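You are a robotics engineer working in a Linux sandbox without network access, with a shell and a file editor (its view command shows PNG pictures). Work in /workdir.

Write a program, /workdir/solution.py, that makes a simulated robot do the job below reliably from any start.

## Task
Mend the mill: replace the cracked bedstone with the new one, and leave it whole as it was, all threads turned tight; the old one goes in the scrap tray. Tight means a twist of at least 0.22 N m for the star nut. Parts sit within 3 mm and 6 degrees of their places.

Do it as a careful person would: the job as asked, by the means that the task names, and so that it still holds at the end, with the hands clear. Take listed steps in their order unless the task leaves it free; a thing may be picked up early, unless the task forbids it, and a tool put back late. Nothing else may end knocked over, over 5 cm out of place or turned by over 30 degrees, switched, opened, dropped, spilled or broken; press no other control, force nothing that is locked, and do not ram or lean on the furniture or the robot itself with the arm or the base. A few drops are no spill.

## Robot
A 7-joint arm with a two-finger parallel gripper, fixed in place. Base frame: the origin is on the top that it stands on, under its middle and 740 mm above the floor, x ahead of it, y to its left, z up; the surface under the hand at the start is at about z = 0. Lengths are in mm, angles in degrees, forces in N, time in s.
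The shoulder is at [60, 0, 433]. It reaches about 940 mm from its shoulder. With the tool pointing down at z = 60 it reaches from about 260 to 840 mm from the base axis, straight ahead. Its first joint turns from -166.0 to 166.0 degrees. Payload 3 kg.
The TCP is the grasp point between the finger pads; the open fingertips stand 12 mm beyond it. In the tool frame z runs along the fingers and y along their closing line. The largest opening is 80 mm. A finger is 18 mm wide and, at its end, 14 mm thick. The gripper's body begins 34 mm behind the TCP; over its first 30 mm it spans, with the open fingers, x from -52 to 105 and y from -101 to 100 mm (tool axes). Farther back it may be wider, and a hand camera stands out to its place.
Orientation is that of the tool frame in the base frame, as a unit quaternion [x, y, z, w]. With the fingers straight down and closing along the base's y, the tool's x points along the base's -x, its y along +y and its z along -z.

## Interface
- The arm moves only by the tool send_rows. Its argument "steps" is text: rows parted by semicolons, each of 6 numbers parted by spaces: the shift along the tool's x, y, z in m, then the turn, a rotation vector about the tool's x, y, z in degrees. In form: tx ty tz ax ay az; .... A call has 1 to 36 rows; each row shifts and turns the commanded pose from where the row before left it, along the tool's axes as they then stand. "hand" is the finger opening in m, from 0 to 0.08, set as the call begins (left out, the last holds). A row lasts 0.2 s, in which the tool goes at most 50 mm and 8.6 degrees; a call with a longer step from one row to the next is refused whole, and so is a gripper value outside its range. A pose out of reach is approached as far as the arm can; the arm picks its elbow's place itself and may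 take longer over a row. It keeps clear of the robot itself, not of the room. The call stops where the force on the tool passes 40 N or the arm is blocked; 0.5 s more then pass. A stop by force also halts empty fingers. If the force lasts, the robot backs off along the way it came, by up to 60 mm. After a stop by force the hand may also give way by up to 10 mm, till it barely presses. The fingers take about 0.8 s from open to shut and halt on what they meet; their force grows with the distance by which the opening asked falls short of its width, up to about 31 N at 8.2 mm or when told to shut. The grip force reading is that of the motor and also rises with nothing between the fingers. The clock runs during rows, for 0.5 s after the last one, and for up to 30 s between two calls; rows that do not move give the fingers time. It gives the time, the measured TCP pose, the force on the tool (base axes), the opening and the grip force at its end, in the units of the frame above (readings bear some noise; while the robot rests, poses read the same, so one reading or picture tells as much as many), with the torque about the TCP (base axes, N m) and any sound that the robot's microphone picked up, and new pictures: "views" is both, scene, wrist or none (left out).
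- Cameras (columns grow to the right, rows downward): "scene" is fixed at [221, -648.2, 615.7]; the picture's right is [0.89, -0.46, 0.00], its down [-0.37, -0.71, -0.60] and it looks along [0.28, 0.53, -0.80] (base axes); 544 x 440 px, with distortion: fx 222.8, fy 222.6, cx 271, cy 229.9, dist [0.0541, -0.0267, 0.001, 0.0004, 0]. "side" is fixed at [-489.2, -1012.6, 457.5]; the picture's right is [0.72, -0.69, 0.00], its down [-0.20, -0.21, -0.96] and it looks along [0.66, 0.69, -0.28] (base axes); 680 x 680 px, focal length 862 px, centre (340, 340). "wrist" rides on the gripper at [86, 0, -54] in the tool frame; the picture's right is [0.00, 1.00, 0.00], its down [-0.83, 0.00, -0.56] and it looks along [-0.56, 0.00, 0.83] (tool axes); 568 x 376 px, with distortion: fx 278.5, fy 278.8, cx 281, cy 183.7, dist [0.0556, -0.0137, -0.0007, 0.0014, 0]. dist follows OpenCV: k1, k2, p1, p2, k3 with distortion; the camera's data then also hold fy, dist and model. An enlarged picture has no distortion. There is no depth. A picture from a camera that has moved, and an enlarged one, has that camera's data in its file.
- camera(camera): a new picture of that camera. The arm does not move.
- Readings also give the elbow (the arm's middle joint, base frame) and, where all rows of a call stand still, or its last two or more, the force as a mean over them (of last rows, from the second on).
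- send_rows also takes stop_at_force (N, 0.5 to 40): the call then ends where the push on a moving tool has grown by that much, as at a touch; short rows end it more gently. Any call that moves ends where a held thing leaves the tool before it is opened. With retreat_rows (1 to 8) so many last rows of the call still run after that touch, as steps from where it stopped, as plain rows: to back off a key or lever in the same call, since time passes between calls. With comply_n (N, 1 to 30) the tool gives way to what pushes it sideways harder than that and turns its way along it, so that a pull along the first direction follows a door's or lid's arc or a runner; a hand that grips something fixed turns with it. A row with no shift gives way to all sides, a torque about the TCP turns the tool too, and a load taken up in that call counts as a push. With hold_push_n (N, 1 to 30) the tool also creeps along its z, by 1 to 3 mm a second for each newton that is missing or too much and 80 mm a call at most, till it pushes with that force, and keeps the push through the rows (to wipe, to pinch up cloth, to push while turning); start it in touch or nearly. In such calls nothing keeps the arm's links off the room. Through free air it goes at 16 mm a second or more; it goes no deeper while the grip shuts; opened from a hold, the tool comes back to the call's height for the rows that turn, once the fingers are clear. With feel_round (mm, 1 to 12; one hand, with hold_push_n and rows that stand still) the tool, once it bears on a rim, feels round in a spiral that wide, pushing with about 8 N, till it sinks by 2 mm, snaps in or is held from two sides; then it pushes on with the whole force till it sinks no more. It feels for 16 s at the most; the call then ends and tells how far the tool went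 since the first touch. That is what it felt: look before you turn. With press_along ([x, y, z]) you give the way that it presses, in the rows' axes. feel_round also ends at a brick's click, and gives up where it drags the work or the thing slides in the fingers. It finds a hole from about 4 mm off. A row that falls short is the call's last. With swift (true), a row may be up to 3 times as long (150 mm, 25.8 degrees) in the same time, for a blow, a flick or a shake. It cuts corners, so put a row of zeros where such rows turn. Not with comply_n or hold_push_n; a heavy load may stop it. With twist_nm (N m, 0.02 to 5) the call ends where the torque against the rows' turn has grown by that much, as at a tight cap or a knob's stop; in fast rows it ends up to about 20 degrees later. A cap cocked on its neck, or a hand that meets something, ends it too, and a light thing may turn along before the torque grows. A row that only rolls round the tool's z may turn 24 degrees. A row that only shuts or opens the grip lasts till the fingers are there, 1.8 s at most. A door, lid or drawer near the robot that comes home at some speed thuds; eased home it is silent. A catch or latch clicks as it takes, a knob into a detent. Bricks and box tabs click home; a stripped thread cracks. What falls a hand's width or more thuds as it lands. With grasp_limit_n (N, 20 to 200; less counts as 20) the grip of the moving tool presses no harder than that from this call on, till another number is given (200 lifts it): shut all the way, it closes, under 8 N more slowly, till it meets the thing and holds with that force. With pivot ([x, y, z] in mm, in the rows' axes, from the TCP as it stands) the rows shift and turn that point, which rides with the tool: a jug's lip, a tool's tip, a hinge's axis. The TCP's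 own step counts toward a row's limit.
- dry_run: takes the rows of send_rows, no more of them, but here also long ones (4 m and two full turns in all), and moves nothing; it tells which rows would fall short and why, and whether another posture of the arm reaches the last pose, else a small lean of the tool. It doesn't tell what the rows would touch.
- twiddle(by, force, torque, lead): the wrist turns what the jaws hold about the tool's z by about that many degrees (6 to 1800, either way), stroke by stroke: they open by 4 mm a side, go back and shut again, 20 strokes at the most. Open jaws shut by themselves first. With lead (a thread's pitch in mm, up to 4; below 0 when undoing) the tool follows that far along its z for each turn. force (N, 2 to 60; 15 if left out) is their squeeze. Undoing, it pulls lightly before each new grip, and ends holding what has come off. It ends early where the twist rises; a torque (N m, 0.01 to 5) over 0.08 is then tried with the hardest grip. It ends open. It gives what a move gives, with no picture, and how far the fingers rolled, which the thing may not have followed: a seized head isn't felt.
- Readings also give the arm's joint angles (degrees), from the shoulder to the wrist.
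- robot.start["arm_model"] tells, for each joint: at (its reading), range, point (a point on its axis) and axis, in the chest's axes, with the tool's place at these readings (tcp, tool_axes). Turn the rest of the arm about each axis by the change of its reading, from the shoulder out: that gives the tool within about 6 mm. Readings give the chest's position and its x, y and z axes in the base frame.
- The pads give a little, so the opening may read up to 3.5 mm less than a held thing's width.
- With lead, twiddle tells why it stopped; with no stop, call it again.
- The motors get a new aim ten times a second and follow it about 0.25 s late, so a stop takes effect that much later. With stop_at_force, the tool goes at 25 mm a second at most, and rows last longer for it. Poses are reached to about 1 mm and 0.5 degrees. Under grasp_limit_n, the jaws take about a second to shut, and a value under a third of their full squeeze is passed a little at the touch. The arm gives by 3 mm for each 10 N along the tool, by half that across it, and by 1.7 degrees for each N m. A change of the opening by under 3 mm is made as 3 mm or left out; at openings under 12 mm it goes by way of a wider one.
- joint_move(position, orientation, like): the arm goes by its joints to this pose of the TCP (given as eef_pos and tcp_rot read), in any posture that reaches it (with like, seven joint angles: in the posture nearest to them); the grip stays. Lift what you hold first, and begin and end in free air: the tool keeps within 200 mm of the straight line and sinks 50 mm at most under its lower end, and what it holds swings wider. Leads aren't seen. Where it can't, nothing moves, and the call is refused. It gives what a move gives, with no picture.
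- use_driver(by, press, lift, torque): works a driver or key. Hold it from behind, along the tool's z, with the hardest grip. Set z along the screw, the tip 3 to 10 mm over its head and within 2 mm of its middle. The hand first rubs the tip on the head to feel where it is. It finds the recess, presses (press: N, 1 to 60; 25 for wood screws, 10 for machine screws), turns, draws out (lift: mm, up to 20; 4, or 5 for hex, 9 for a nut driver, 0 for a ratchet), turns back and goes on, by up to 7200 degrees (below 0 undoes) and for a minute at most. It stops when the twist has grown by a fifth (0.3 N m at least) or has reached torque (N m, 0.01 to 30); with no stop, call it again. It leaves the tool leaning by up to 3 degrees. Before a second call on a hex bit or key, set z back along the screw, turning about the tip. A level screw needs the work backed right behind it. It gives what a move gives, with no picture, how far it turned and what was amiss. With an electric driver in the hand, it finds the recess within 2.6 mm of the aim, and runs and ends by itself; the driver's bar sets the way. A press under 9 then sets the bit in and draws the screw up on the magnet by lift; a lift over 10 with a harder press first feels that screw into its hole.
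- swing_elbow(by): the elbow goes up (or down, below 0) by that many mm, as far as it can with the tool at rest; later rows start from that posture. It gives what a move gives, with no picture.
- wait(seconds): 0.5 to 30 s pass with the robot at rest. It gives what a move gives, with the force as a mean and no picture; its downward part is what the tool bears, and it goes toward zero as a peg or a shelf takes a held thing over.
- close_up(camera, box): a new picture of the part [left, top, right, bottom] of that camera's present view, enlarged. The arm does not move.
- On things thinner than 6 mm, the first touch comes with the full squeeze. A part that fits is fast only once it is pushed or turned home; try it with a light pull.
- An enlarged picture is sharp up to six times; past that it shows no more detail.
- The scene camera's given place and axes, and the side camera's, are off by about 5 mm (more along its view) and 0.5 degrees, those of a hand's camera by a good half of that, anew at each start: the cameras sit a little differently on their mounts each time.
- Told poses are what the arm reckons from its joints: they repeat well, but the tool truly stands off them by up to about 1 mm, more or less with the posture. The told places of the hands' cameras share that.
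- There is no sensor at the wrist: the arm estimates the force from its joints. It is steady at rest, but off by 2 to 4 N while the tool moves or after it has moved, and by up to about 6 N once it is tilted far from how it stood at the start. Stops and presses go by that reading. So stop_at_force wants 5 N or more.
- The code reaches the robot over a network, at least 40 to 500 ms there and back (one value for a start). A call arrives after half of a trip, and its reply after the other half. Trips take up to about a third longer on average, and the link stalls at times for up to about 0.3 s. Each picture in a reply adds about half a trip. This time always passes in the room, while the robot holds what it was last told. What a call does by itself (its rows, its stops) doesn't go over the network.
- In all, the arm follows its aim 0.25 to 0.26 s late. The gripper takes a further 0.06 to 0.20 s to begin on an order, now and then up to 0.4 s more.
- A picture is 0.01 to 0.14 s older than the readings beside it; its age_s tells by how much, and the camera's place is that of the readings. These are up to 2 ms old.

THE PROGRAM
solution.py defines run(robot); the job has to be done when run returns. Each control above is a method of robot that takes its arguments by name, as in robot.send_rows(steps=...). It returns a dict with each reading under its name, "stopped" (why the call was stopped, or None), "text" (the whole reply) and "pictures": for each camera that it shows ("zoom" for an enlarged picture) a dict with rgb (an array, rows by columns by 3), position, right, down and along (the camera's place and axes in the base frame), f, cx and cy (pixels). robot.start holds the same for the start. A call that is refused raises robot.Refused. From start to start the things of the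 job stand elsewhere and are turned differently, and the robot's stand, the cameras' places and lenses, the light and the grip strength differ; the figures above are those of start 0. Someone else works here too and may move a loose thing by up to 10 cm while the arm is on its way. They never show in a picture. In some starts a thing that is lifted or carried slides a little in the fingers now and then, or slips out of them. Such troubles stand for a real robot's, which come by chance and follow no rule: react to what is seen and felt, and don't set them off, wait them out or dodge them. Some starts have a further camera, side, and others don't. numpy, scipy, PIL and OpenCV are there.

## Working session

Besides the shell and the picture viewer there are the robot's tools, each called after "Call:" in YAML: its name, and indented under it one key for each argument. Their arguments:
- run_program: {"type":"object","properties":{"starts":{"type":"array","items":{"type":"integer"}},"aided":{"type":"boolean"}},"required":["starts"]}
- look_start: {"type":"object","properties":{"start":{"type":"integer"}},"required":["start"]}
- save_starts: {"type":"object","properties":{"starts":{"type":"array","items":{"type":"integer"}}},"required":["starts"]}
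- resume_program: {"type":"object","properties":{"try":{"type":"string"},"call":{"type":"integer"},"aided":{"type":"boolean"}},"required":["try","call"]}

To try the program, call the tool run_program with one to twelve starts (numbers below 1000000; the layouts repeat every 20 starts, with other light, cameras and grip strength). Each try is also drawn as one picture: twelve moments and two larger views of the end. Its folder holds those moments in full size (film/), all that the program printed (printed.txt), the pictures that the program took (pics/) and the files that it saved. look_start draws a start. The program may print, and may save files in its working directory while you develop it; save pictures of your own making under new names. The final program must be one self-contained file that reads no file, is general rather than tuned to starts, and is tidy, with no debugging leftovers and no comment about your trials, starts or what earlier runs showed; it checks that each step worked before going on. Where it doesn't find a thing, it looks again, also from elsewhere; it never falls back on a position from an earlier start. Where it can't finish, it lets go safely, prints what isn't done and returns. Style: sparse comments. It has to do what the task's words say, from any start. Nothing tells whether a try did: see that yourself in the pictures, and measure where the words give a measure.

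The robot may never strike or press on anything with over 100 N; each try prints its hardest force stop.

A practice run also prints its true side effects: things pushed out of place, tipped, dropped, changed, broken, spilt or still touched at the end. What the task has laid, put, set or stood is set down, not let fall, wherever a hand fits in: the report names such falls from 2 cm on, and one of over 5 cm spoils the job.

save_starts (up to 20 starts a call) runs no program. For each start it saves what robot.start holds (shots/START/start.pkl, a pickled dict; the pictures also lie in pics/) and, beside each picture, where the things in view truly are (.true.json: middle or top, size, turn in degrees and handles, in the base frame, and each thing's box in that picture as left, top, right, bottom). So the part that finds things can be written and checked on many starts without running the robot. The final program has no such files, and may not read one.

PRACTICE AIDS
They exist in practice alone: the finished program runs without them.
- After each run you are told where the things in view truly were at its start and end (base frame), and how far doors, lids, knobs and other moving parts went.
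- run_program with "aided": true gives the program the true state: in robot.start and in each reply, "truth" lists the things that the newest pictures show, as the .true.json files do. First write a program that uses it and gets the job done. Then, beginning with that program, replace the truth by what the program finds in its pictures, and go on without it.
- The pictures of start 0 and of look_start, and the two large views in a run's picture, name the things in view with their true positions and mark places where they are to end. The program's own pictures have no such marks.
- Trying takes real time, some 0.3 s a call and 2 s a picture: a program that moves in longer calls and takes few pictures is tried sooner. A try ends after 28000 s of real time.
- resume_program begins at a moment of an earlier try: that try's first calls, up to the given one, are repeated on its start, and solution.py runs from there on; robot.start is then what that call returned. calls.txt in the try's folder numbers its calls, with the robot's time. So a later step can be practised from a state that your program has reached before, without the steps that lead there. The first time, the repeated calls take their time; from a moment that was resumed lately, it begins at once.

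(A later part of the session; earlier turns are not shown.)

```bash
cd /workdir; cat src/d_job.py
```

```text
@dataclass(frozen=True, eq=False)
class Thing:
    """`seat` and `rest` are the heights of its grip point, the origin of its shape, on the mill and on the table."""
    name: str
    shape: Shape
    symmetry: float   # the least turn that looks the same; 0 if it is round
    discs: tuple      # what it takes up on the table: (x, y, radius, height)
    seat: float = 0.0
    rest: float = 0.0
    width: float = 0.0
    lean: float = 0.0
    rest_tilt: float = 0.0
    tumbled: tuple = ()      # how else it may lie after a fall: (height, tilt, twist, toll on its score)
    side_grip: float = 0.0   # how far along its axis it is taken when it lies on its side

    @property
    def depth(self):
        return self.shape.origin[2]

    @property
    def opening(self):
        return min(self.width + 24, 80)


NUT = Thing('star nut', SHAPES['nut'], 60, ((0, 0, 20, 20),), 178.5, 15, 35.7,
            tumbled=((4.6, 180, 0, -0.04), (17.7, 90, 30, 0)), side_grip=4)
COLLAR = Thing('collar', SHAPES['collar'], 0, ((0, 0, 15, 8),), 161.5, 14.5, 29.3, tumbled=((15, 90, 0, 0),), side_grip=-3)
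CRANK = Thing('crank', SHAPES['crank'], 360, ((-25, 0, 18, 30), (0, 0, 20, 65), (35, 0, 16, 50), (75, 0, 18, 40)),
              148, 54.3, 22.4, rest_tilt=35, tumbled=((11.7, 90, 90, 0), (11.7, 90, -90, 0)), side_grip=-27)
HOPPER = Thing('hopper', SHAPES['hopper'], 0, ((0, 0, 40, 84),), 136, 86, 53.6, tumbled=((40, 90, 0, 0),))
# The spindle is too long for an upright hand to reach the stones.
RUNNER = Thing('runner stone', SHAPES['runner'], 180, ((0, 0, 28, 18),), 92.5, 20, 55.5, lean=45,
               tumbled=((-2.7, 180, 0, 0.06), (28, 90, 0, 0)))
NEW_STONE = replace(RUNNER, name='new bedstone', shape=SHAPES['stone'], symmetry=90, seat=74.5)
OLD_STONE = replace(NEW_STONE, name='cracked bedstone', shape=SHAPES['old'], tumbled=RUNNER.tumbled[1:])
TRAY_FLOOR = 4.0
TRAY_WALLS = [(x, y, 6, 27) for x, y in lattice(span(56, 8), span(56, 8)) if 56 in (abs(x), abs(y))]
TRAY = Thing('scrap tray', SHAPES['tray'], 90, ((0, 0, 50, TRAY_FLOOR), *TRAY_WALLS))
STACK = (NUT, COLLAR, CRANK, HOPPER, RUNNER)

ROBOT_DISCS = [(0, 0, 230, 110), (*FIRST_AXIS, 110, 280)]
MILL_DISCS = [(0, 0, 20, 172), (0, 0, 42, 136), (-70, 0, 16, 9), (70, 0, 16, 9), *lattice((-30, 30), (-30, 30), [45], [50])]
CRANK_DISCS = [(45, 0, 16, 147), (74, 0, 14, 179)]
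SPINDLE_TOP = 168.0
NUT_HOME = 169.5
PITCH = 1.5
STROKE = 240
STROKE_RISE = PITCH * STROKE / 360
SNUG = 0.33
TIGHT = 0.45
HOVER = 225.0
OVERVIEW = 420.0
LIKELY, SURE, BEYOND_DOUBT = 0.38, 0.5, 0.62
LEAN_UP, LEAN_DOWN = 50.0, -35.0   # as far as the hand can lean close to the table
TAPS = [(0, 0), *((1.3, a) for a in (0, 180, 60, 240, 120, 300)), (0, 0), *((2.5, a) for a in range(0, 360, 36))]


@dataclass
class Hold:
    part: Thing
    offset: np.ndarray   # the part's origin in the tool frame
    lean: float          # the hand's lean with the part upright
    twist: float         # the part's yaw less the hand's
    tumbled: bool = False

    def hand(self, origin, yaw, tilt=0.0):
        lean = self.lean + tilt
        return np.array([*(origin[:3] - attitude(yaw, lean).apply(self.offset)), yaw, lean])

    def pose(self, arm):
        return np.array([*(arm.position + arm.rotation.apply(self.offset)), arm.aim[3], arm.aim[4] - self.lean, self.twist])


def hand_points(opening):
    """The hand's outline in the tool frame, with the way that its fingers sweep as they shut."""
    finger = (-9, 12), (0, 12), (14, 12), (21, -4), (28, -20)
    palm = (0, -34), (20, -34), (26, -70), (30, -100)
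    fittings = (-52, -42), (-52, -57), (-52, -80), (-36, -42), (45, -62), (60, -62), (75, -61), (97, -47), (110, -67)
    points = [(x, side * (opening / 2 + out), z) for x in (-9, 9) for side in (-1, 1) for out, z in finger]
    points += [(side * x, y, z) for side in (-1, 1) for x, z in palm for y in np.linspace(-101, 101, 13)]
    points += [(x, y, z) for y in (-16, 0, 16) for x, z in fittings]
    points += [(*(r * heading(angle)), z) for r, z in ((50, -110), (60, -140)) for angle in range(0, 360, 20)]
    return np.array(points, float)


def wrist_centres(pose):
    """The centres of balls that fill the wrist and the end of the forearm, for some swings of the elbow."""
    tool, centres = attitude(*pose[3:]).apply(UP), []
    for swing in (-22, 0, 22):
        root, along, left = forearm(pose, swing)
        hinge = unit(np.cross(along, tool) + 0.2 * left)
        wrist = root + 88 * unit(np.cross(hinge, tool))
        centres += [root, root - 45 * tool, wrist, wrist + 42 * hinge, wrist + 84 * hinge, wrist + 70 * hinge - 90 * along]
    return np.array(centres)


def room(pose, opening, discs):
    """The least distance of the hand and the wrist from upright discs (x, y, radius, height)."""
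    discs = discs[np.argsort(np.linalg.norm(discs[:, :2] - pose[:2], axis=1) - discs[:, 2])[:400]]

    def distance(points):
        beside = np.linalg.norm(points[:, None, :2] - discs[:, :2], axis=2) - discs[:, 2]
        above = points[:, 2:] - discs[:, 3]
        return np.where((beside > 0) & (above > 0), np.hypot(beside, above), np.maximum(beside, above)).min()

    return min(distance(attitude(*pose[3:]).apply(hand_points(opening)) + pose[:3]), distance(wrist_centres(pose)) - 53)


def on_side(place):
    return 45 < place[4] < 135


def footprint(thing, place):
    if on_side(place):
        points = placed(place, thing.shape.hull)
        return [(x, y, 7, points[:, 2].max()) for x, y in 10 * np.unique(np.round(points[:, :2] / 10), axis=0)]
    return [(*(place[:2] + x * heading(place[3]) + y * heading(place[3] + 90)), r, h) for x, y, r, h in thing.discs]


class Job:
    def __init__(self, robot):
        self.robot = robot
        self.arm = Arm(robot)
        self.mount = np.zeros(6)
        self.mill = None
        self.clutter = []
        self.places = {}
        self.hold = None
        self.first_sight = None
        self.nut_home = None
        self.chosen = None
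        self.shunned = []

    # The room. The mill's frame has x along the crank and y toward the leaflet behind the mill.
    def at(self, x, y, z):
        return placed(self.mill, [x, y, z])

    def mounted(self, place, within=6):
        return np.linalg.norm(place[:2] - self.mill[:2]) < within

    def known(self, but=(), mill=True):
        discs = []
        if mill:
            own = MILL_DISCS + (CRANK_DISCS if self.mounted(self.places[CRANK]) else [])
            discs += [(*self.at(x, y, 0)[:2], r, h) for x, y, r, h in own]
        for thing, place in self.places.items():
            if thing not in but and not self.mounted(place):
                discs += footprint(thing, place)
        return discs

    def obstacles(self, but=(), mill=True):
        return np.array(ROBOT_DISCS + self.clutter + self.known(but, mill), float)

    def map_clutter(self, overviews):
        """Takes all else that is not seen to be bare table for an obstacle, the taller the farther it reaches.
        What lies before the table's front edge gets a height below zero."""
        xs, ys = np.arange(-400, 521, 20), np.arange(-460, 401, 20)
        points = placed(self.mill, lattice(xs, ys, [0]))
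        free = np.any([view.sample(view.clear * (1 - view.foreign), view.project(points)) > 0.5 for view in overviews], 0)
        for x, y, r, _ in self.known():
            free |= np.hypot(points[:, 0] - x, points[:, 1] - y) < r + 25
        free = free.reshape(len(xs), -1)
        drop = (np.cumsum(free, 1) == 0) & (ys < ys[free.any(0)].min() + 40)
        depth = 20 * cv2.distanceTransform(np.uint8(~free & ~drop), cv2.DIST_L2, 5)
        bulky = cv2.dilate(depth, np.ones((9, 9))) > 70
        heights = np.where(drop, -50, np.minimum(2.5 * depth + 20, np.where(bulky, 280, 60)))
        self.clutter = [(x, y, 14, height) for (x, y, _), height in zip(points[~free.ravel()], heights[~free])]

    # Moving.
    def route(self, pose):
        arm = self.arm
        z = max(HOVER, SPINDLE_TOP + 27 + self.hold.part.depth) if self.hold else HOVER
        first, last = (within_reach(at_height(p, max(z, p[2]))) for p in (arm.aim, np.asarray(pose, float)))
        middle = (first + last) / 2
        middle[:2] = FIRST_AXIS + (radius(first) + radius(last)) / 2 * heading((azimuth(first) + azimuth(last)) / 2)
        return [at_height(arm.aim, max(arm.aim[2], z - 100)), first, middle, last]

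    def travel(self, pose, **options):
        self.go(*self.route(pose), step=25 if self.hold else 40, **options)
        self.arm.lift_elbow()
        if np.abs(self.arm.aim - pose).max() > 0.01:
            self.go(pose, step=25, **options)

    def go(self, *poses, **options):
        arrived = self.arm.go(*poses, **options)
        self.check_grip()
        if not arrived:
            raise OutOfReach('something is in the way of the arm')

    def check_grip(self):
        if self.hold and self.arm.gap < (3 if self.hold.tumbled else self.hold.part.width - 6):
            raise Slipped(f'the {self.hold.part.name} slips out of the fingers')

    def reaches(self, pose):
        return self.arm.reaches(*self.route(pose), raised(pose, 90), pose)

    def has_failed(self, pose):
        return any(np.all(np.abs(pose - other) < [25, 25, 25, 20, 6]) for other in self.shunned)

    def reachable(self, poses):
        """The first of the poses that is within reach; those that have failed before come last."""
        self.chosen = None
        fresh, failed = tee(poses)
        for pose in chain(filterfalse(self.has_failed, fresh), filter(self.has_failed, failed)):
            if self.reaches(pose):
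                self.chosen = pose.copy()
                return pose
        raise OutOfReach('no safe pose is within reach')

    # Seeing.
    def look(self):
        arm = self.arm
        arm.move(views='wrist')
        self.check_grip()
        return View(arm.reply['pictures']['wrist'], arm.position, arm.rotation, arm.gap, self.mount)

    def look_closely(self, view, place, size):
        """An enlarged view of what the last view shows round a place."""
        arm, frame = self.arm, np.array(view.clear.shape[::-1])
        half = frame / 2 * min(view.scale(place) * max(size, 70) / 170, 0.9)
        middle = np.clip(view.project(place[:3] * [1, 1, 0.5]), half, frame - half)
        reply = self.robot.close_up(camera='wrist', box=[int(edge) for edge in (*(middle - half), *(middle + half))])
        return View(reply['pictures']['zoom'], arm.position, arm.rotation, arm.gap, self.mount)

    def look_down_on(self, place, height, turn=0.0):
        """A view from above a place; None if that is out of reach."""
        pose = within_reach(np.array([*place[:2], height, easy_yaw(place, azimuth(place) + turn), 20]))
        if not self.arm.reaches(*self.route(pose), pose):
            self.arm.unwind()
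            if not self.arm.reaches(*self.route(pose), pose):
                return None
        self.travel(pose)
        return self.look()

    def sweep(self):
        yield self.look()
        start = azimuth(self.arm.position)
        self.go(at_height(self.arm.aim, max(self.arm.aim[2], OVERVIEW)), hand=0.08)
        for lean in (10, -10):
            for angle in sorted(range(-90, 91, 30), key=lambda angle: abs(angle - start)):
                pose = np.array([*(FIRST_AXIS + 305 * heading(angle)), OVERVIEW + 30, angle, lean])
                if self.arm.reaches(*self.route(pose)):
                    self.travel(pose)
                    yield self.look()

    def find_mill(self):
        shape = SHAPES['mill']
        for view in self.sweep():
            ahead = np.array([*(view.told[:2] + 230 * heading(self.arm.aim[3])), 0, 0, 0, 0])
            pose, support = search(view, shape, ahead, 450, 90)
            if support < SURE:
                continue
            self.go(at_height(self.arm.aim, max(self.arm.aim[2], OVERVIEW)), hand=0.08)
            view = self.look_down_on(pose, OVERVIEW)
            if view is None:
                continue
            self.mill, support = fit(view, shape, pose, lattice(span(12, 2), span(12, 2), [0]), [[0, 0, 0]], [3, 3, 0, 2, 0, 0])
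            crank, _ = fit(view, CRANK.shape, raised(self.mill, CRANK.seat), lattice(span(4, 1), span(4, 1), [0]),
                           lattice(range(0, 360, 90), [0], [0]), [1, 1, 0, 2, 0, 0])
            if support > SURE:
                self.mill[3] = wrap(self.mill[3] + 90 * round((crank[3] - self.mill[3]) / 90))
                return view
        raise Trouble('the mill is nowhere to be seen')

    def calibrate(self, overviews):
        """Fits the mill's place and the camera's mount together to views from three sides. False if these do not agree."""
        shape, views = SHAPES['mill'], []
        for turn in (-90, 0, 90):
            self.travel([*self.at(0, 0, 250), easy_yaw(self.mill, self.mill[3] + 30, 90) + turn, 0])
            views.append(self.look())
        shifts = lattice(span(16, 1), span(16, 1), [0])
        poses, supports = zip(*(fit(view, shape, self.mill, shifts, [[0, 0, 0]], [3, 3, 0, 1, 0, 0]) for view in views))
        middle = (poses[0] + poses[2]) / 2
        self.mount[:3] = np.mean([view.told_axes @ (middle - pose)[:3] for view, pose in zip(views, poses)], 0)
        self.mill, self.mount[:] = refine(overviews + views, shape, middle, [4, 4, 0, 2, 0, 0], [2, 2, 2, 0.25, 0.25, 0.25],
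                                          reaches=(7, 5, 3, 2, 2))
        return all(view.support(shape, self.mill)[0] > max(SURE, 0.88 * alone) for view, alone in zip(views, supports))

    def survey(self):
        self.mount[:] = 0
        overviews = [self.find_mill()]
        for x, y in ((200, -60), (150, -220), (-250, -130), (-50, -220)):
            view = self.look_down_on(self.at(x, y, 0), OVERVIEW)
            overviews += [view] if view else []
        if not self.calibrate(overviews[:1] * 2 + overviews[-1:]):
            return False
        for part in (*STACK, OLD_STONE):
            self.places[part] = raised(self.mill, NUT_HOME if part is NUT else part.seat)
        for thing in (TRAY, NEW_STONE):
            self.places[thing] = np.array([*self.at(130, -60, thing.rest), 0, 0, 0])
            sightings = [self.search(thing, view, self.places[thing], 360) for view in overviews]
            place, support = max(sightings, key=lambda found: found[1])
            if support > SURE:
                self.places[thing] = place
            else:
                self.find(thing)
        self.map_clutter(overviews)
        return True

    def search(self, thing, view, near, reach, tumbled=()):
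        """The best fit on the table, of the thing upright or in one of the other ways to lie."""
        taken = [disc for disc in self.obstacles(but=(thing,)) if disc[3] != TRAY_FLOOR]
        view, fits = view.without(self.known(but=(thing, TRAY))), []
        for height, tilt, twist, toll in ((thing.rest, thing.rest_tilt, 0, 0), *tumbled):
            guess = np.array([*near[:2], height, near[3], tilt, twist])
            symmetry = 360 if on_side(guess) else thing.symmetry
< truncated lines 309-533 >
... self.needed_later(hold.part)
        nearest, next_height = (340, part.rest) if next_lean is None else (470, 20)
        next_lean = part.lean + part.rest_tilt if next_lean is None else next_lean
        spared = [(*self.places[TRAY][:2], 110, 20), *((*pose[:2], 50, 20) for pose in later)]
        discs = np.r_[self.obstacles(but=(part,)), spared]
        spots = lattice(range(-160, 391, 30), range(-340, 51, 30), range(-180, 180, 45))
        origins = placed(self.mill, spots * [1, 1, 0]) + part.rest * UP
        to_edge = np.linalg.norm(origins[:, None, :2] - discs[discs[:, 3] < 0, :2], axis=2).min(1, initial=220)
        ways = np.linspace(self.mill[:2], origins[:, :2], 12)
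        over_tray = np.linalg.norm(ways - self.places[TRAY][:2], axis=2).min(0) < 110
        cramped = np.maximum(nearest - np.linalg.norm(origins[:, :2] - FIRST_AXIS, axis=1), 0)
        effort = np.hypot(spots[:, 0], spots[:, 1]) + np.abs(wrap(spots[:, 2] + 45))
        order = np.argsort(effort / 60 - to_edge / 20 + 5 * over_tray + cramped / 10)
        for needed, choosy in ((20, True), (6, True), (3, False)):
            for origin, turn, margin in zip(origins[order], spots[order, 2], to_edge[order]):
                if margin < 60 + 3 * needed or not 340 < radius(origin) < (700 if choosy else 760):
                    continue
                yaw = easy_yaw(origin, self.mill[3] + turn)
                own = np.array(footprint(part, np.r_[origin, yaw + hold.twist, 0]))
                space = (np.linalg.norm(own[:, None, :2] - discs[:, :2], axis=2) - own[:, 2:3] - discs[:, 2]).min()
                if space < needed + 10:
                    continue
                poses = hold.hand(origin, yaw, part.rest_tilt), np.array([*origin[:2], next_height, yaw, next_lean])
                if choosy and (any(map(awkward, poses)) or any(room(pose, 80, own) < needed for pose in later)):
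                    continue
                if all(room(pose, part.opening, discs) > needed for pose in poses):
                    yield poses[0]

    def stand_up(self):
        """Tips a tumbled part up by quarter turns of the hand, setting it down after each.
        An upright hand only brings it to more room."""
        arm, part = self.arm, self.hold.part
        lean = arm.aim[4]
        first, last = (LEAN_DOWN, LEAN_UP) if lean < -20 else (LEAN_UP, LEAN_DOWN if lean > 20 else 0)
        spots = self.parking_spots(Hold(part, np.zeros(3), last - part.rest_tilt, 0.0), first)
        pose = self.reachable(spot for spot in spots if self.reaches(np.r_[spot[:4], first]))
        self.travel(raised(pose, 70))
        if lean > 20 and lean - self.hold.lean > 135:
            arm.lower(self.hold.hand(at_height(pose, part.shape.size / 2), pose[3], last - self.hold.lean), beyond=12, force=6)
            self.check_grip()
            self.places[part] = edge = self.hold.pose(arm)
            regrip = np.array([*placed(edge, part.side_grip * UP), pose[3], first])
            self.hold = None
            arm.jaws(arm.gap + 12)
            for stage, rise in zip(np.linspace(arm.aim, regrip, 5)[1:], (2, 3, 2, 0)):
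                self.go(raised(stage, rise))
                arm.lift_elbow()
            self.hold = Hold(part, np.zeros(3), first - edge[4], 0.0, True)
            arm.jaws(0)
            self.go(raised(regrip, 30))
            for stage in np.linspace(arm.aim, raised(pose, 30), 4)[1:]:
                self.go(stage)
                arm.lift_elbow()
        arm.lower(raised(pose, part.side_grip), beyond=part.rest, force=6)
        self.recover()

    def park(self):
        blocked = []
        for _ in range(3):
            spots = self.parking_spots(self.hold)
            pose = self.reachable(spot for spot in spots if all(np.linalg.norm(spot[:2] - other) > 90 for other in blocked))
            if self.set_down(pose):
                return
            blocked.append(pose[:2])
        raise Trouble(f'there is no room for the {self.hold.part.name}')

    def in_tray(self):
        tray = self.places[TRAY]
        return np.abs(turned(tray).inv().apply(self.places[OLD_STONE][:3] - tray[:3])[:2]).max() < 34

    def put_in_tray(self):
        tray, discs = self.places[TRAY], self.obstacles(but=(TRAY,))
        # Tilting the stone keeps the leaning hand above the tray's walls.
        tilt = -12 if self.hold.lean > 30 else 0
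        origin = raised(tray, OLD_STONE.rest + TRAY_FLOOR - tilt / 2)
        poses = [self.hold.hand(origin, easy_yaw(tray, tray[3] + turn), tilt) for turn in range(0, 360, 15)]
        poses.sort(key=lambda p: abs(wrap(p[3] - tray[3] - 45, 90)) / 5 - min(room(p, 80, discs), 25) + 12 * awkward(p))
        if not self.set_down(self.reachable(poses), TRAY_FLOOR):
            self.park()
        if not self.confirm(TRAY, self.look()):
            self.find(TRAY)

    def pass_tip(self, pose):
        """Taps the held part on the spindle's tip, in rings round a pose, till the tip enters its hole."""
        arm, highest = self.arm, 0.0
        for distance, angle in TAPS:
            aim = pose + [*(distance * heading(pose[3] + angle)), 0, 0, 0]
            if highest:
                self.go(raised(arm.aim, 3.5), at_height(aim, arm.aim[2] + 3.5))
            left = arm.lower(aim)
            self.check_grip()
            if left < max(2, highest - 2.5):
                return True
            highest = max(highest, left)
        return False

    def slide_home(self, pose):
        """Slides the held part down the spindle, feeling for the way where it sticks. True once it is seated."""
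        arm, part = self.arm, self.hold.part
        for attempt in range(5):
            left = arm.lower(np.array([*arm.aim[:2], pose[2], *arm.aim[3:]]), beyond=10, force=10)
            self.check_grip()
            if left < 2.8 or part is NUT:
                return True
            if attempt % 2 and left < 14 and part.symmetry > 60:
                arm.press(*(arm.aim + [0, 0, 0, turn, 0] for turn in (5, -5, 0)))
            elif attempt < 4:
                arm.press(feel_round=4)
            self.check_grip()
        return False

    def put_on(self):
        arm, part, yaw = self.arm, self.hold.part, self.mill[3]
        usual = self.usual_grip(part)[3]
        seat, rise = self.at(0, 0, part.seat), SPINDLE_TOP + part.depth - part.seat
        turns = np.arange(0, 360, 180 if self.hold.tumbled else part.symmetry or 45)
        toll = 0 if 0 < part.symmetry < 180 else 60
        turns = sorted(turns, key=lambda turn: abs(wrap(yaw + turn - self.hold.twist - usual)) + toll * (turn != 0))
        poses = [self.hold.hand(seat, easy_yaw(seat, yaw + turn - self.hold.twist)) for turn in turns]
        discs = self.obstacles(but=(part,), mill=False)
        pose = self.reachable(sorted(poses, key=lambda pose: (room(pose, part.opening, discs) < 0, awkward(pose))))
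        yaw = pose[3] + self.hold.twist
        self.travel(raised(pose, rise + 25))
        for _ in range(3):
            self.update_hold()
            pose = self.hold.hand(seat, yaw - self.hold.twist)
            self.go(raised(pose, rise + 8), within=1.2)
            # Fingers low on the crank's sleeve stop at the hopper's rim; sideways ones must back out from under its arm.
            sideways = self.hold.tumbled
            short = 30 if sideways else max(part.seat - 1 - pose[2], 0) * (part is CRANK)
            if self.pass_tip(raised(pose, rise - 4.5)) and self.slide_home(raised(pose, short)):
                self.release()
                self.places[part][:3] = seat
                if sideways:
                    self.go(arm.aim - [*(40 * arm.rotation.apply(UP)), 0, 0], step=4)
                return
            self.lift_off()
        raise Trouble(f'the {part.name} does not go onto the spindle')

    def recover(self):
        """Opens the hand and looks where the part has got to."""
        part, pose = self.hold.part, self.hold.pose(self.arm)
        self.release()
        self.places[part][2] = part.seat if self.mounted(pose) else part.rest
        self.go(at_height(self.arm.aim, max(self.arm.aim[2], HOVER if self.mounted(pose) else 130)), step=20)
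        self.locate(part)

    def persist(self, step, *arguments):
        """Repeats a step, recovering from slips and poses out of reach, until it tells that it has worked."""
        for _ in range(9):
            try:
                if step(*arguments):
                    return
            except Slipped:
                self.recover()
            except OutOfReach:
                self.shunned += [] if self.chosen is None else [self.chosen]
                self.arm.unwind()
        raise Trouble('a step fails again and again')

    # The nut is turned in strokes: open, roll back, shut, roll.
    def stroke(self, yaw, height, way, **options):
        arm = self.arm
        arm.jaws(50)
        self.go([*self.at(0, 0, height), arm.aim[3], 0], [*self.at(0, 0, height), yaw, 0])
        arm.jaws(0)
        self.check_strain()
        if abs(arm.gap - NUT.width) > 6:
            raise Trouble('the fingers miss the star nut')
        whole = arm.move([*self.at(0, 0, height + way * STROKE_RISE), yaw + way * STROKE, 0], **options)
        self.check_strain()
        return whole

    def leave_nut(self):
        """Opens the fingers and rolls back, since the arm may not be able to rise with the wrist at its end."""
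        self.arm.jaws(50)
        self.go([*self.arm.aim[:3], middle_yaw(self.mill), 0])

    def check_strain(self):
        if 'force on the tool' in (self.arm.reply['stopped'] or ''):
            self.leave_nut()
            raise OutOfReach('the arm strains against the spindle')

    def see_nut(self):
        nut = self.see_on_spindle(NUT)
        if nut is None:
            raise Trouble('the star nut is not on the spindle')
        return nut

    def reach_nut(self, turn=0.0):
        """Brings the open fingers round the nut, square to its lobes. Gives the height at which to grip it."""
        nut = self.see_nut()
        self.nut_home = self.nut_home or nut[2]
        yaw = easy_yaw(self.mill, nut[3], 60) + turn
        self.travel([*self.at(0, 0, 200), yaw, 0], hand=0.06, within=1.2)
        if self.arm.lower([*self.at(0, 0, NUT_HOME), yaw, 0]) > 3.5:
            raise OutOfReach('the fingers do not get round the star nut')
        return np.clip(NUT_HOME + nut[2] - self.nut_home, NUT_HOME, NUT.seat)

    def unscrew(self):
        arm = self.arm
        first, yaw = self.reach_nut(), arm.aim[3] - STROKE / 2
        for count in range(18):
            height = min(first + count * STROKE_RISE, NUT.seat)
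            self.stroke(yaw, height, 1)
            if height >= NUT.seat:
                self.places[NUT] = np.array([*arm.position, arm.aim[3], 0, 0])
                self.grasp(NUT)
                free = arm.move(raised(arm.aim, 10), step=2.5, stop_at_force=8)
                self.check_grip()
                if free:
                    self.lift_off()
                    return
                self.hold, self.places[NUT][2] = None, NUT_HOME
        raise Trouble('the star nut does not come off')

    def screw_on(self):
        arm = self.arm
        first, yaw = self.reach_nut(), arm.aim[3] + STROKE / 2
        for height in np.arange(first, NUT_HOME + 2.2, -STROKE_RISE):
            if not self.stroke(yaw, height, -1, twist_nm=0.6):
                break
        for _ in range(4):
            if 'torque asked for' in arm.twiddle(by=720, force=20, lead=PITCH, torque=SNUG):
                break
            self.check_strain()
        self.leave_nut()
        return abs(self.see_nut()[2] - self.nut_home) < 1.5

    def twist_at(self, yaw):
        self.arm.move([*self.arm.aim[:3], yaw, 0], pause=2)
        return self.arm.reply['wrist_torque'][2]

    def tighten(self):
        """Turns the nut by single degrees until the mean twist is well over that of the free wrist."""
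        arm = self.arm
        self.reach_nut(8)
        yaw = arm.aim[3] - 8
        twists = [np.mean([self.twist_at(yaw + turn) for turn in (4, 2, 1, 0)])] * 6
        arm.jaws(0)
        while np.mean(twists[-6:]) - twists[0] < TIGHT and len(twists) < 50:
            twists.append(self.twist_at(arm.aim[3] - 1))
        arm.jaws(50)
        self.go(at_height(arm.aim, HOVER))
        return np.mean(twists[-6:]) - twists[0] >= TIGHT

    # The steps of the job; each tells whether it has worked.
    def take_off(self, part):
        if self.mounted(self.places[part]):
            if part is NUT and not self.hold and self.places[NUT][2] < NUT.seat - 4:
                self.unscrew()
            else:
                self.pick(part)
            self.park()
        return not self.mounted(self.places[part])

    def scrap(self):
        if not self.hold and self.in_tray():
            return True
        self.pick(OLD_STONE)
        if self.hold.tumbled:
            self.stand_up()
            return False
        self.put_in_tray()
        return self.in_tray()

    def refit(self, part):
        self.pick(part)
        tumbled = self.hold.tumbled
        if tumbled and (part is not CRANK or abs(self.arm.aim[4]) < 20):
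            self.stand_up()
            return False
        if part.lean and self.hold.lean < part.lean - 20:
            self.park()
            return False
        self.put_on()
        self.go(at_height(self.arm.aim, HOVER), step=25)
        self.locate(part)
        place = self.places[part]
        askew = wrap(place[3] - self.mill[3], part.symmetry) if part.symmetry > 60 else 0
        return self.mounted(place) and place[2] == part.seat and abs(askew) < 3.5 and not tumbled

    def steps(self):
        return [('looking the mill over', self.survey),
                *((f'taking off the {part.name}', self.take_off, part) for part in STACK),
                ('scrapping the cracked bedstone', self.scrap),
                *((f'fitting the {part.name}', self.refit, part) for part in (NEW_STONE, *STACK[::-1])),
                ('screwing the star nut down', self.screw_on),
                ('tightening the star nut', self.tighten)]

    def let_go(self):
        arm = self.arm
        with suppress(Exception):
            if self.hold:
                self.lift_off()
                self.park()
        with suppress(Exception):
            if self.hold and arm.gap > 3:
                arm.lower(at_height(arm.aim, 15))
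            self.hold = None
            arm.jaws(arm.gap + 20)
            arm.move(at_height(arm.aim, max(arm.aim[2], HOVER + 50)), stop_at_force=20)


def run(robot):
    job = Job(robot)
    steps = job.steps()
    for index, (_, *step) in enumerate(steps):
        try:
            job.persist(*step)
        except Exception as trouble:
            job.let_go()
            print(f'Stopped: {trouble}. Not done: {", ".join(name for name, *_ in steps[index:])}.')
            return
    job.arm.move(raised(job.arm.aim, 80))
    print('The mill is mended.')
```

```bash
cd /workdir; sed -n 305,540p src/d_job.py
```

```text
        view, fits = view.without(self.known(but=(thing, TRAY))), []
        for height, tilt, twist, toll in ((thing.rest, thing.rest_tilt, 0, 0), *tumbled):
            guess = np.array([*near[:2], height, near[3], tilt, twist])
            symmetry = 360 if on_side(guess) else thing.symmetry
            found, support = search(view, thing.shape, guess, reach, symmetry, taken)
            found[3] = near[3] + wrap(found[3] - near[3], symmetry or 360)
            fits.append((support - toll, found, support))
        return max(fits, key=lambda found: found[0])[1:]

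    def find(self, thing):
        """Looks for a thing on the table, first where it was and then all round the mill."""
        near = [(self.places[thing], 260, turn, 140) for turn in (0, 90)]
        far = [(np.r_[self.at(x, y, 0), self.places[thing][3:]], 340, 45, 350)
               for x, y in ((150, -150), (-100, -150), (-100, 30), (250, 30), (300, -250), (0, -330), (-280, -250))]
        best = SURE, None
        for place, height, turn, reach in near + far:
            view = self.look_down_on(place, height, turn)
            if view:
                found, support = self.search(thing, view, place, reach, thing.tumbled)
                if support > LIKELY and thing.tumbled:
                    size = thing.shape.size
                    found, support = self.search(thing, self.look_closely(view, found, size), found, size / 2, thing.tumbled)
                best = max(best, (support, found), key=lambda sighting: sighting[0])
                if support > BEYOND_DOUBT:
                    break
        if best[1] is None:
            raise Trouble(f'the {thing.name} is nowhere to be seen')
        self.places[thing] = best[1]

    def confirm(self, thing, view):
        """Whether a thing is about where it was; if so, its place is brought up to date."""
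        place = self.places[thing]
        turns = bool(thing.symmetry) or on_side(place)
        found, support = fit(view, thing.shape, place, lattice(span(9, 1.5), span(9, 1.5), [0]),
                             lattice(span(16 * turns, 4), [0], [0]), [3, 3, 0, 3 * turns, 0, 0])
        if support < (LIKELY if on_side(place) else SURE):
            return False
        self.places[thing] = found
        return True

    def see_on_spindle(self, part):
        """The part's pose on the spindle, seen from above; None if it is not there."""
        lowest = NUT_HOME if part is NUT else part.seat
        heights = np.arange(-3, SPINDLE_TOP + part.depth - lowest, 1.5)
        play, yaws = span(7.5 * (part is HOPPER), 2.5), span(part.symmetry / 2, 3)
        guess = np.array([*self.at(0, 0, lowest), self.places[part][3], 0, 0])
        for turn in (0, -40):
            yaw = easy_yaw(self.mill, self.mill[3] - (90 if part.lean else 0) + turn)
            self.travel([*self.at(0, 0, HOVER), yaw, 0])
            found, support = fit(self.look(), part.shape, guess, lattice(play, play, heights), lattice(yaws, [0], [0]),
                                 [0.3, 0.3, 3, 3 * bool(part.symmetry), 0, 0])
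            if support > 0.42 and found[2] > lowest - 7:
                return found
        return None

    def locate(self, part):
        if self.mounted(self.places[part], within=80):
            found = self.see_on_spindle(part)
            if found is not None:
                riding = part is CRANK and abs(wrap(found[3] - self.mill[3], 180)) > 8
                astray = part is HOPPER and not self.mounted(found, within=3)
                seated = abs(found[2] - part.seat) < (4 if part is NUT else 5) and not riding and not astray
                self.places[part] = np.array([*self.mill[:2], part.seat if seated else found[2], *found[3:]])
                return
        self.find(part)

    def see_in_hand(self, slide):
        """How the held part lies in the fingers, as [x, z, lean, twist]; None if the picture does not tell."""
        arm, hold = self.arm, self.hold
        part, view = hold.part, self.look()
        shifts = arm.rotation.apply(lattice(span(min(slide, 9), 1.5), [0], np.arange(-min(slide, 6), slide + 1, 1.5)))
        turns = lattice([0], [0] if part.lean else span(12, 4), span(12, 4) if part.symmetry > 60 else [0])
        pose, support = fit(view, part.shape, hold.pose(arm), shifts, turns, [2, 2, 2, 0, 3, 3 * bool(part.symmetry)], 0.01)
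        x, _, z = arm.rotation.inv().apply(pose[:3] - arm.position)
        return np.array([x, z, arm.aim[4] - pose[4], pose[5]]) if support > 0.45 else None

    def update_hold(self):
        """Takes over any slide since the grasp; comparing two sights cancels the camera's errors."""
        sight = self.see_in_hand(15)
        if sight is not None:
            hold, seen = self.first_sight
            x, z, lean, twist = sight - seen
            slid = np.hypot(x, z) > 1.5 or abs(lean) > (4 if hold.part.lean else 1.5)
            self.hold = replace(hold, offset=hold.offset + np.array([x, 0, z]) * slid, lean=hold.lean + lean * slid,
                                twist=sight[3] if hold.part.symmetry > 60 else hold.twist)

    # Handling.
    def usual_grip(self, part):
        """The hand's pose at the part's seat: a leaning hand comes from the front, as nearly as the wrist likes."""
        turns = range(-90 if part.lean else 0, 1, 15)
        return min((np.array([*self.at(0, 0, part.seat), self.mill[3] + turn, part.lean]) for turn in turns), key=awkward)

    def all_grips(self, part):
        """The hand poses round a part, first those of the lean that suits best. That of a tumbled part lets it be tipped up."""
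        place = self.places[part]
        yaws = place[3] + np.arange(0, 360, part.symmetry) if part in (NUT, CRANK) else self.mill[3] + np.arange(0, 360, 15)
        if on_side(place):
            x, y, z = placed(place, part.side_grip * UP)
            ways = (0, LEAN_UP - 5 * (part is CRANK)), (180, LEAN_DOWN), (0, 0), (180, -2)
            grips = [(x, y, max(z, 20), place[3] + turn, lean) for turn, lean in ways]
            # A flat part that has rolled up to something can still be taken by its faces.
            x, y, z = placed(place, part.shape.hull.mean(0))
            grips += [(x, y, z, place[3] + turn, -2) for turn in (90, -90) if part not in (CRANK, HOPPER)]
        elif place[4] == 180:
            # Taken across the tips of its lobes, the nut comes to stand on two of them.
            yaws += 30 * (part is NUT)
            grips = [(*(place[:2] + 4 * bool(lean) * heading(yaw)), 18, yaw, lean) for lean in (LEAN_UP, 0) for yaw in yaws]
        else:
            others = () if self.mounted(place) or part is CRANK else (0,) if part.lean else (12, -12, 22, -20)
            leans = [part.lean, *others]
            grips = [(*place[:3], yaw, lean + place[4]) for lean in leans for yaw in yaws]
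        return [np.array([x, y, z, easy_yaw(place, yaw), lean]) for x, y, z, yaw, lean in grips]

    def grips(self, part):
        """The grips that leave room, the best first."""
        place, poses, options = self.places[part], self.all_grips(part), []
        discs = self.obstacles(but=(part,), mill=not self.mounted(place))
        usual, ample = self.usual_grip(part)[3], 3 if part.lean or place[4] > 45 else 9
        for pose in poses:
            on_mill = wrap(pose[3] + self.mill[3] - place[3] - usual, part.symmetry if 0 < part.symmetry < 180 else 360)
            space = room(pose, part.opening, discs)
            cost = abs(on_mill) / 15 + abs(wrap(pose[3] - usual)) / 45 - min(space, 12)
            if space > -6:
                options.append((-min(space, ample), awkward(pose), abs(pose[4] - poses[0][4]), cost, pose))
        return [option[4] for option in sorted(options, key=lambda option: option[:4])]

    def approach(self, part):
        """Brings the open fingers round a part. False if it is not where it was or something is in the way."""
        arm = self.arm
        pose = self.reachable(self.grips(part))
        if self.mounted(self.places[part]):
            self.travel(at_height(pose, HOVER), hand=part.opening / 1000)
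            self.go(raised(pose, 30), within=1.5)
            return arm.lower(pose) < 3.5
        cramped = room(pose, part.opening, self.obstacles(but=(part, TRAY))) < 12
        self.travel(at_height(pose, HOVER) if cramped else raised(pose, 90), hand=part.opening / 1000, within=1.5)
        if arm.lower(raised(pose, 35)) < 3.5:
            if not self.confirm(part, self.look()):
                return False
            alike = [grip for grip in self.all_grips(part) if grip[4] == pose[4]]
            pose = min(alike, key=lambda grip: abs(wrap(grip[3] - arm.aim[3])))
            pose[3] = arm.aim[3] + wrap(pose[3] - arm.aim[3])
            self.go(raised(pose, 30))
            if arm.lower(pose) < 3.5:
                return True
        self.shunned.append(self.chosen)
        return False

    def grasp(self, part):
        arm, place = self.arm, self.places[part]
        offset = arm.rotation.inv().apply(place[:3] - arm.position) * [1, 0, 1]
        tumbled = place[4] > 45
        tilt = -place[4] if on_side(place) and arm.aim[4] < -20 else place[4]
        twist = place[5] + (place[3] - arm.aim[3]) * (-1 if place[4] == 180 else 1)
        self.hold = Hold(part, offset, arm.aim[4] - tilt, 30.0 * tumbled if part is NUT else twist, tumbled)
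        arm.jaws(0)
        self.check_grip()
        expected = np.array([*offset[::2], self.hold.lean, self.hold.twist])
        sight = None if self.mounted(place) else self.see_in_hand(3)
        trusted = sight is not None and np.all(np.abs(sight - expected)[:3] < 4)
        self.first_sight = self.hold, sight if trusted else expected

    def lift_off(self):
        arm = self.arm
        clear = SPINDLE_TOP + 22 + self.hold.part.depth if self.mounted(arm.position) else arm.aim[2] + 60
        if arm.aim[2] < clear - 12:
            arm.move(raised(arm.aim, 12), stop_at_force=20)
            self.check_grip()
            self.go(at_height(arm.aim, clear), step=15)

    def pick(self, part):
        if self.hold:
            return
        if self.mounted(self.places[part]):
            self.locate(part)
        for _ in range(6):
            if self.approach(part):
                self.grasp(part)
                if self.arm.gap < part.width + (5 if part is NUT else 2):
                    self.lift_off()
                    return
                # The fingers have caught something else as well.
                self.hold = None
                self.shunned.append(self.chosen)
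                self.arm.jaws(part.opening)
            self.go(raised(self.arm.aim, 60))
            self.locate(part)
        raise Trouble(f'the fingers do not get round the {part.name}')

    def release(self):
        part, pose = self.hold.part, self.hold.pose(self.arm)
        self.places[part] = np.array([*pose[:3], pose[3] + pose[5], 0, 0])
        self.hold = None
        self.arm.jaws(part.opening)
        return part

    def set_down(self, pose, floor=0.0):
        """Lowers the held part till it touches and lets go. False, still holding it, if it meets something too early."""
        arm = self.arm
        self.travel(raised(pose, 90))
        planned = self.hold.pose(arm)
        self.update_hold()
        pose = self.hold.hand(planned - [0, 0, 90, 0, 0, 0], pose[3], planned[4])
        self.go(raised(pose, 85))
        left = arm.lower(pose, beyond=12, force=6)
        self.check_grip()
        if left > 8:
            self.go(raised(pose, 90))
            return False
        part = self.release()
        self.places[part][[2, 4]] = part.rest + floor, part.rest_tilt
        self.go(raised(arm.aim, 40), step=20)
        self.go(raised(arm.aim, 60))
        if not self.confirm(part, self.look()):
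            self.find(part)
        return True

    def needed_later(self, part):
        """The hand poses to which a parked part has to leave room."""
        poses = [self.usual_grip(NEW_STONE)]
        if part is not NEW_STONE and not self.mounted(self.places[NEW_STONE]):
            poses += self.grips(NEW_STONE)[:1]
        if part is not RUNNER and self.mounted(self.places[RUNNER]) and self.mounted(self.places[OLD_STONE]):
            poses += islice(self.parking_spots(Hold(RUNNER, np.zeros(3), RUNNER.lean, 0.0)), 1)
        return poses

    def parking_spots(self, hold, next_lean=None):
        """Hand poses that set a held part on free table: near the mill, far from the edge and not beyond the tray."""
        part, later = hold.part, self.needed_later(hold.part)
        nearest, next_height = (340, part.rest) if next_lean is None else (470, 20)
        next_lean = part.lean + part.rest_tilt if next_lean is None else next_lean
        spared = [(*self.places[TRAY][:2], 110, 20), *((*pose[:2], 50, 20) for pose in later)]
        discs = np.r_[self.obstacles(but=(part,)), spared]
        spots = lattice(range(-160, 391, 30), range(-340, 51, 30), range(-180, 180, 45))
        origins = placed(self.mill, spots * [1, 1, 0]) + part.rest * UP
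        to_edge = np.linalg.norm(origins[:, None, :2] - discs[discs[:, 3] < 0, :2], axis=2).min(1, initial=220)
```

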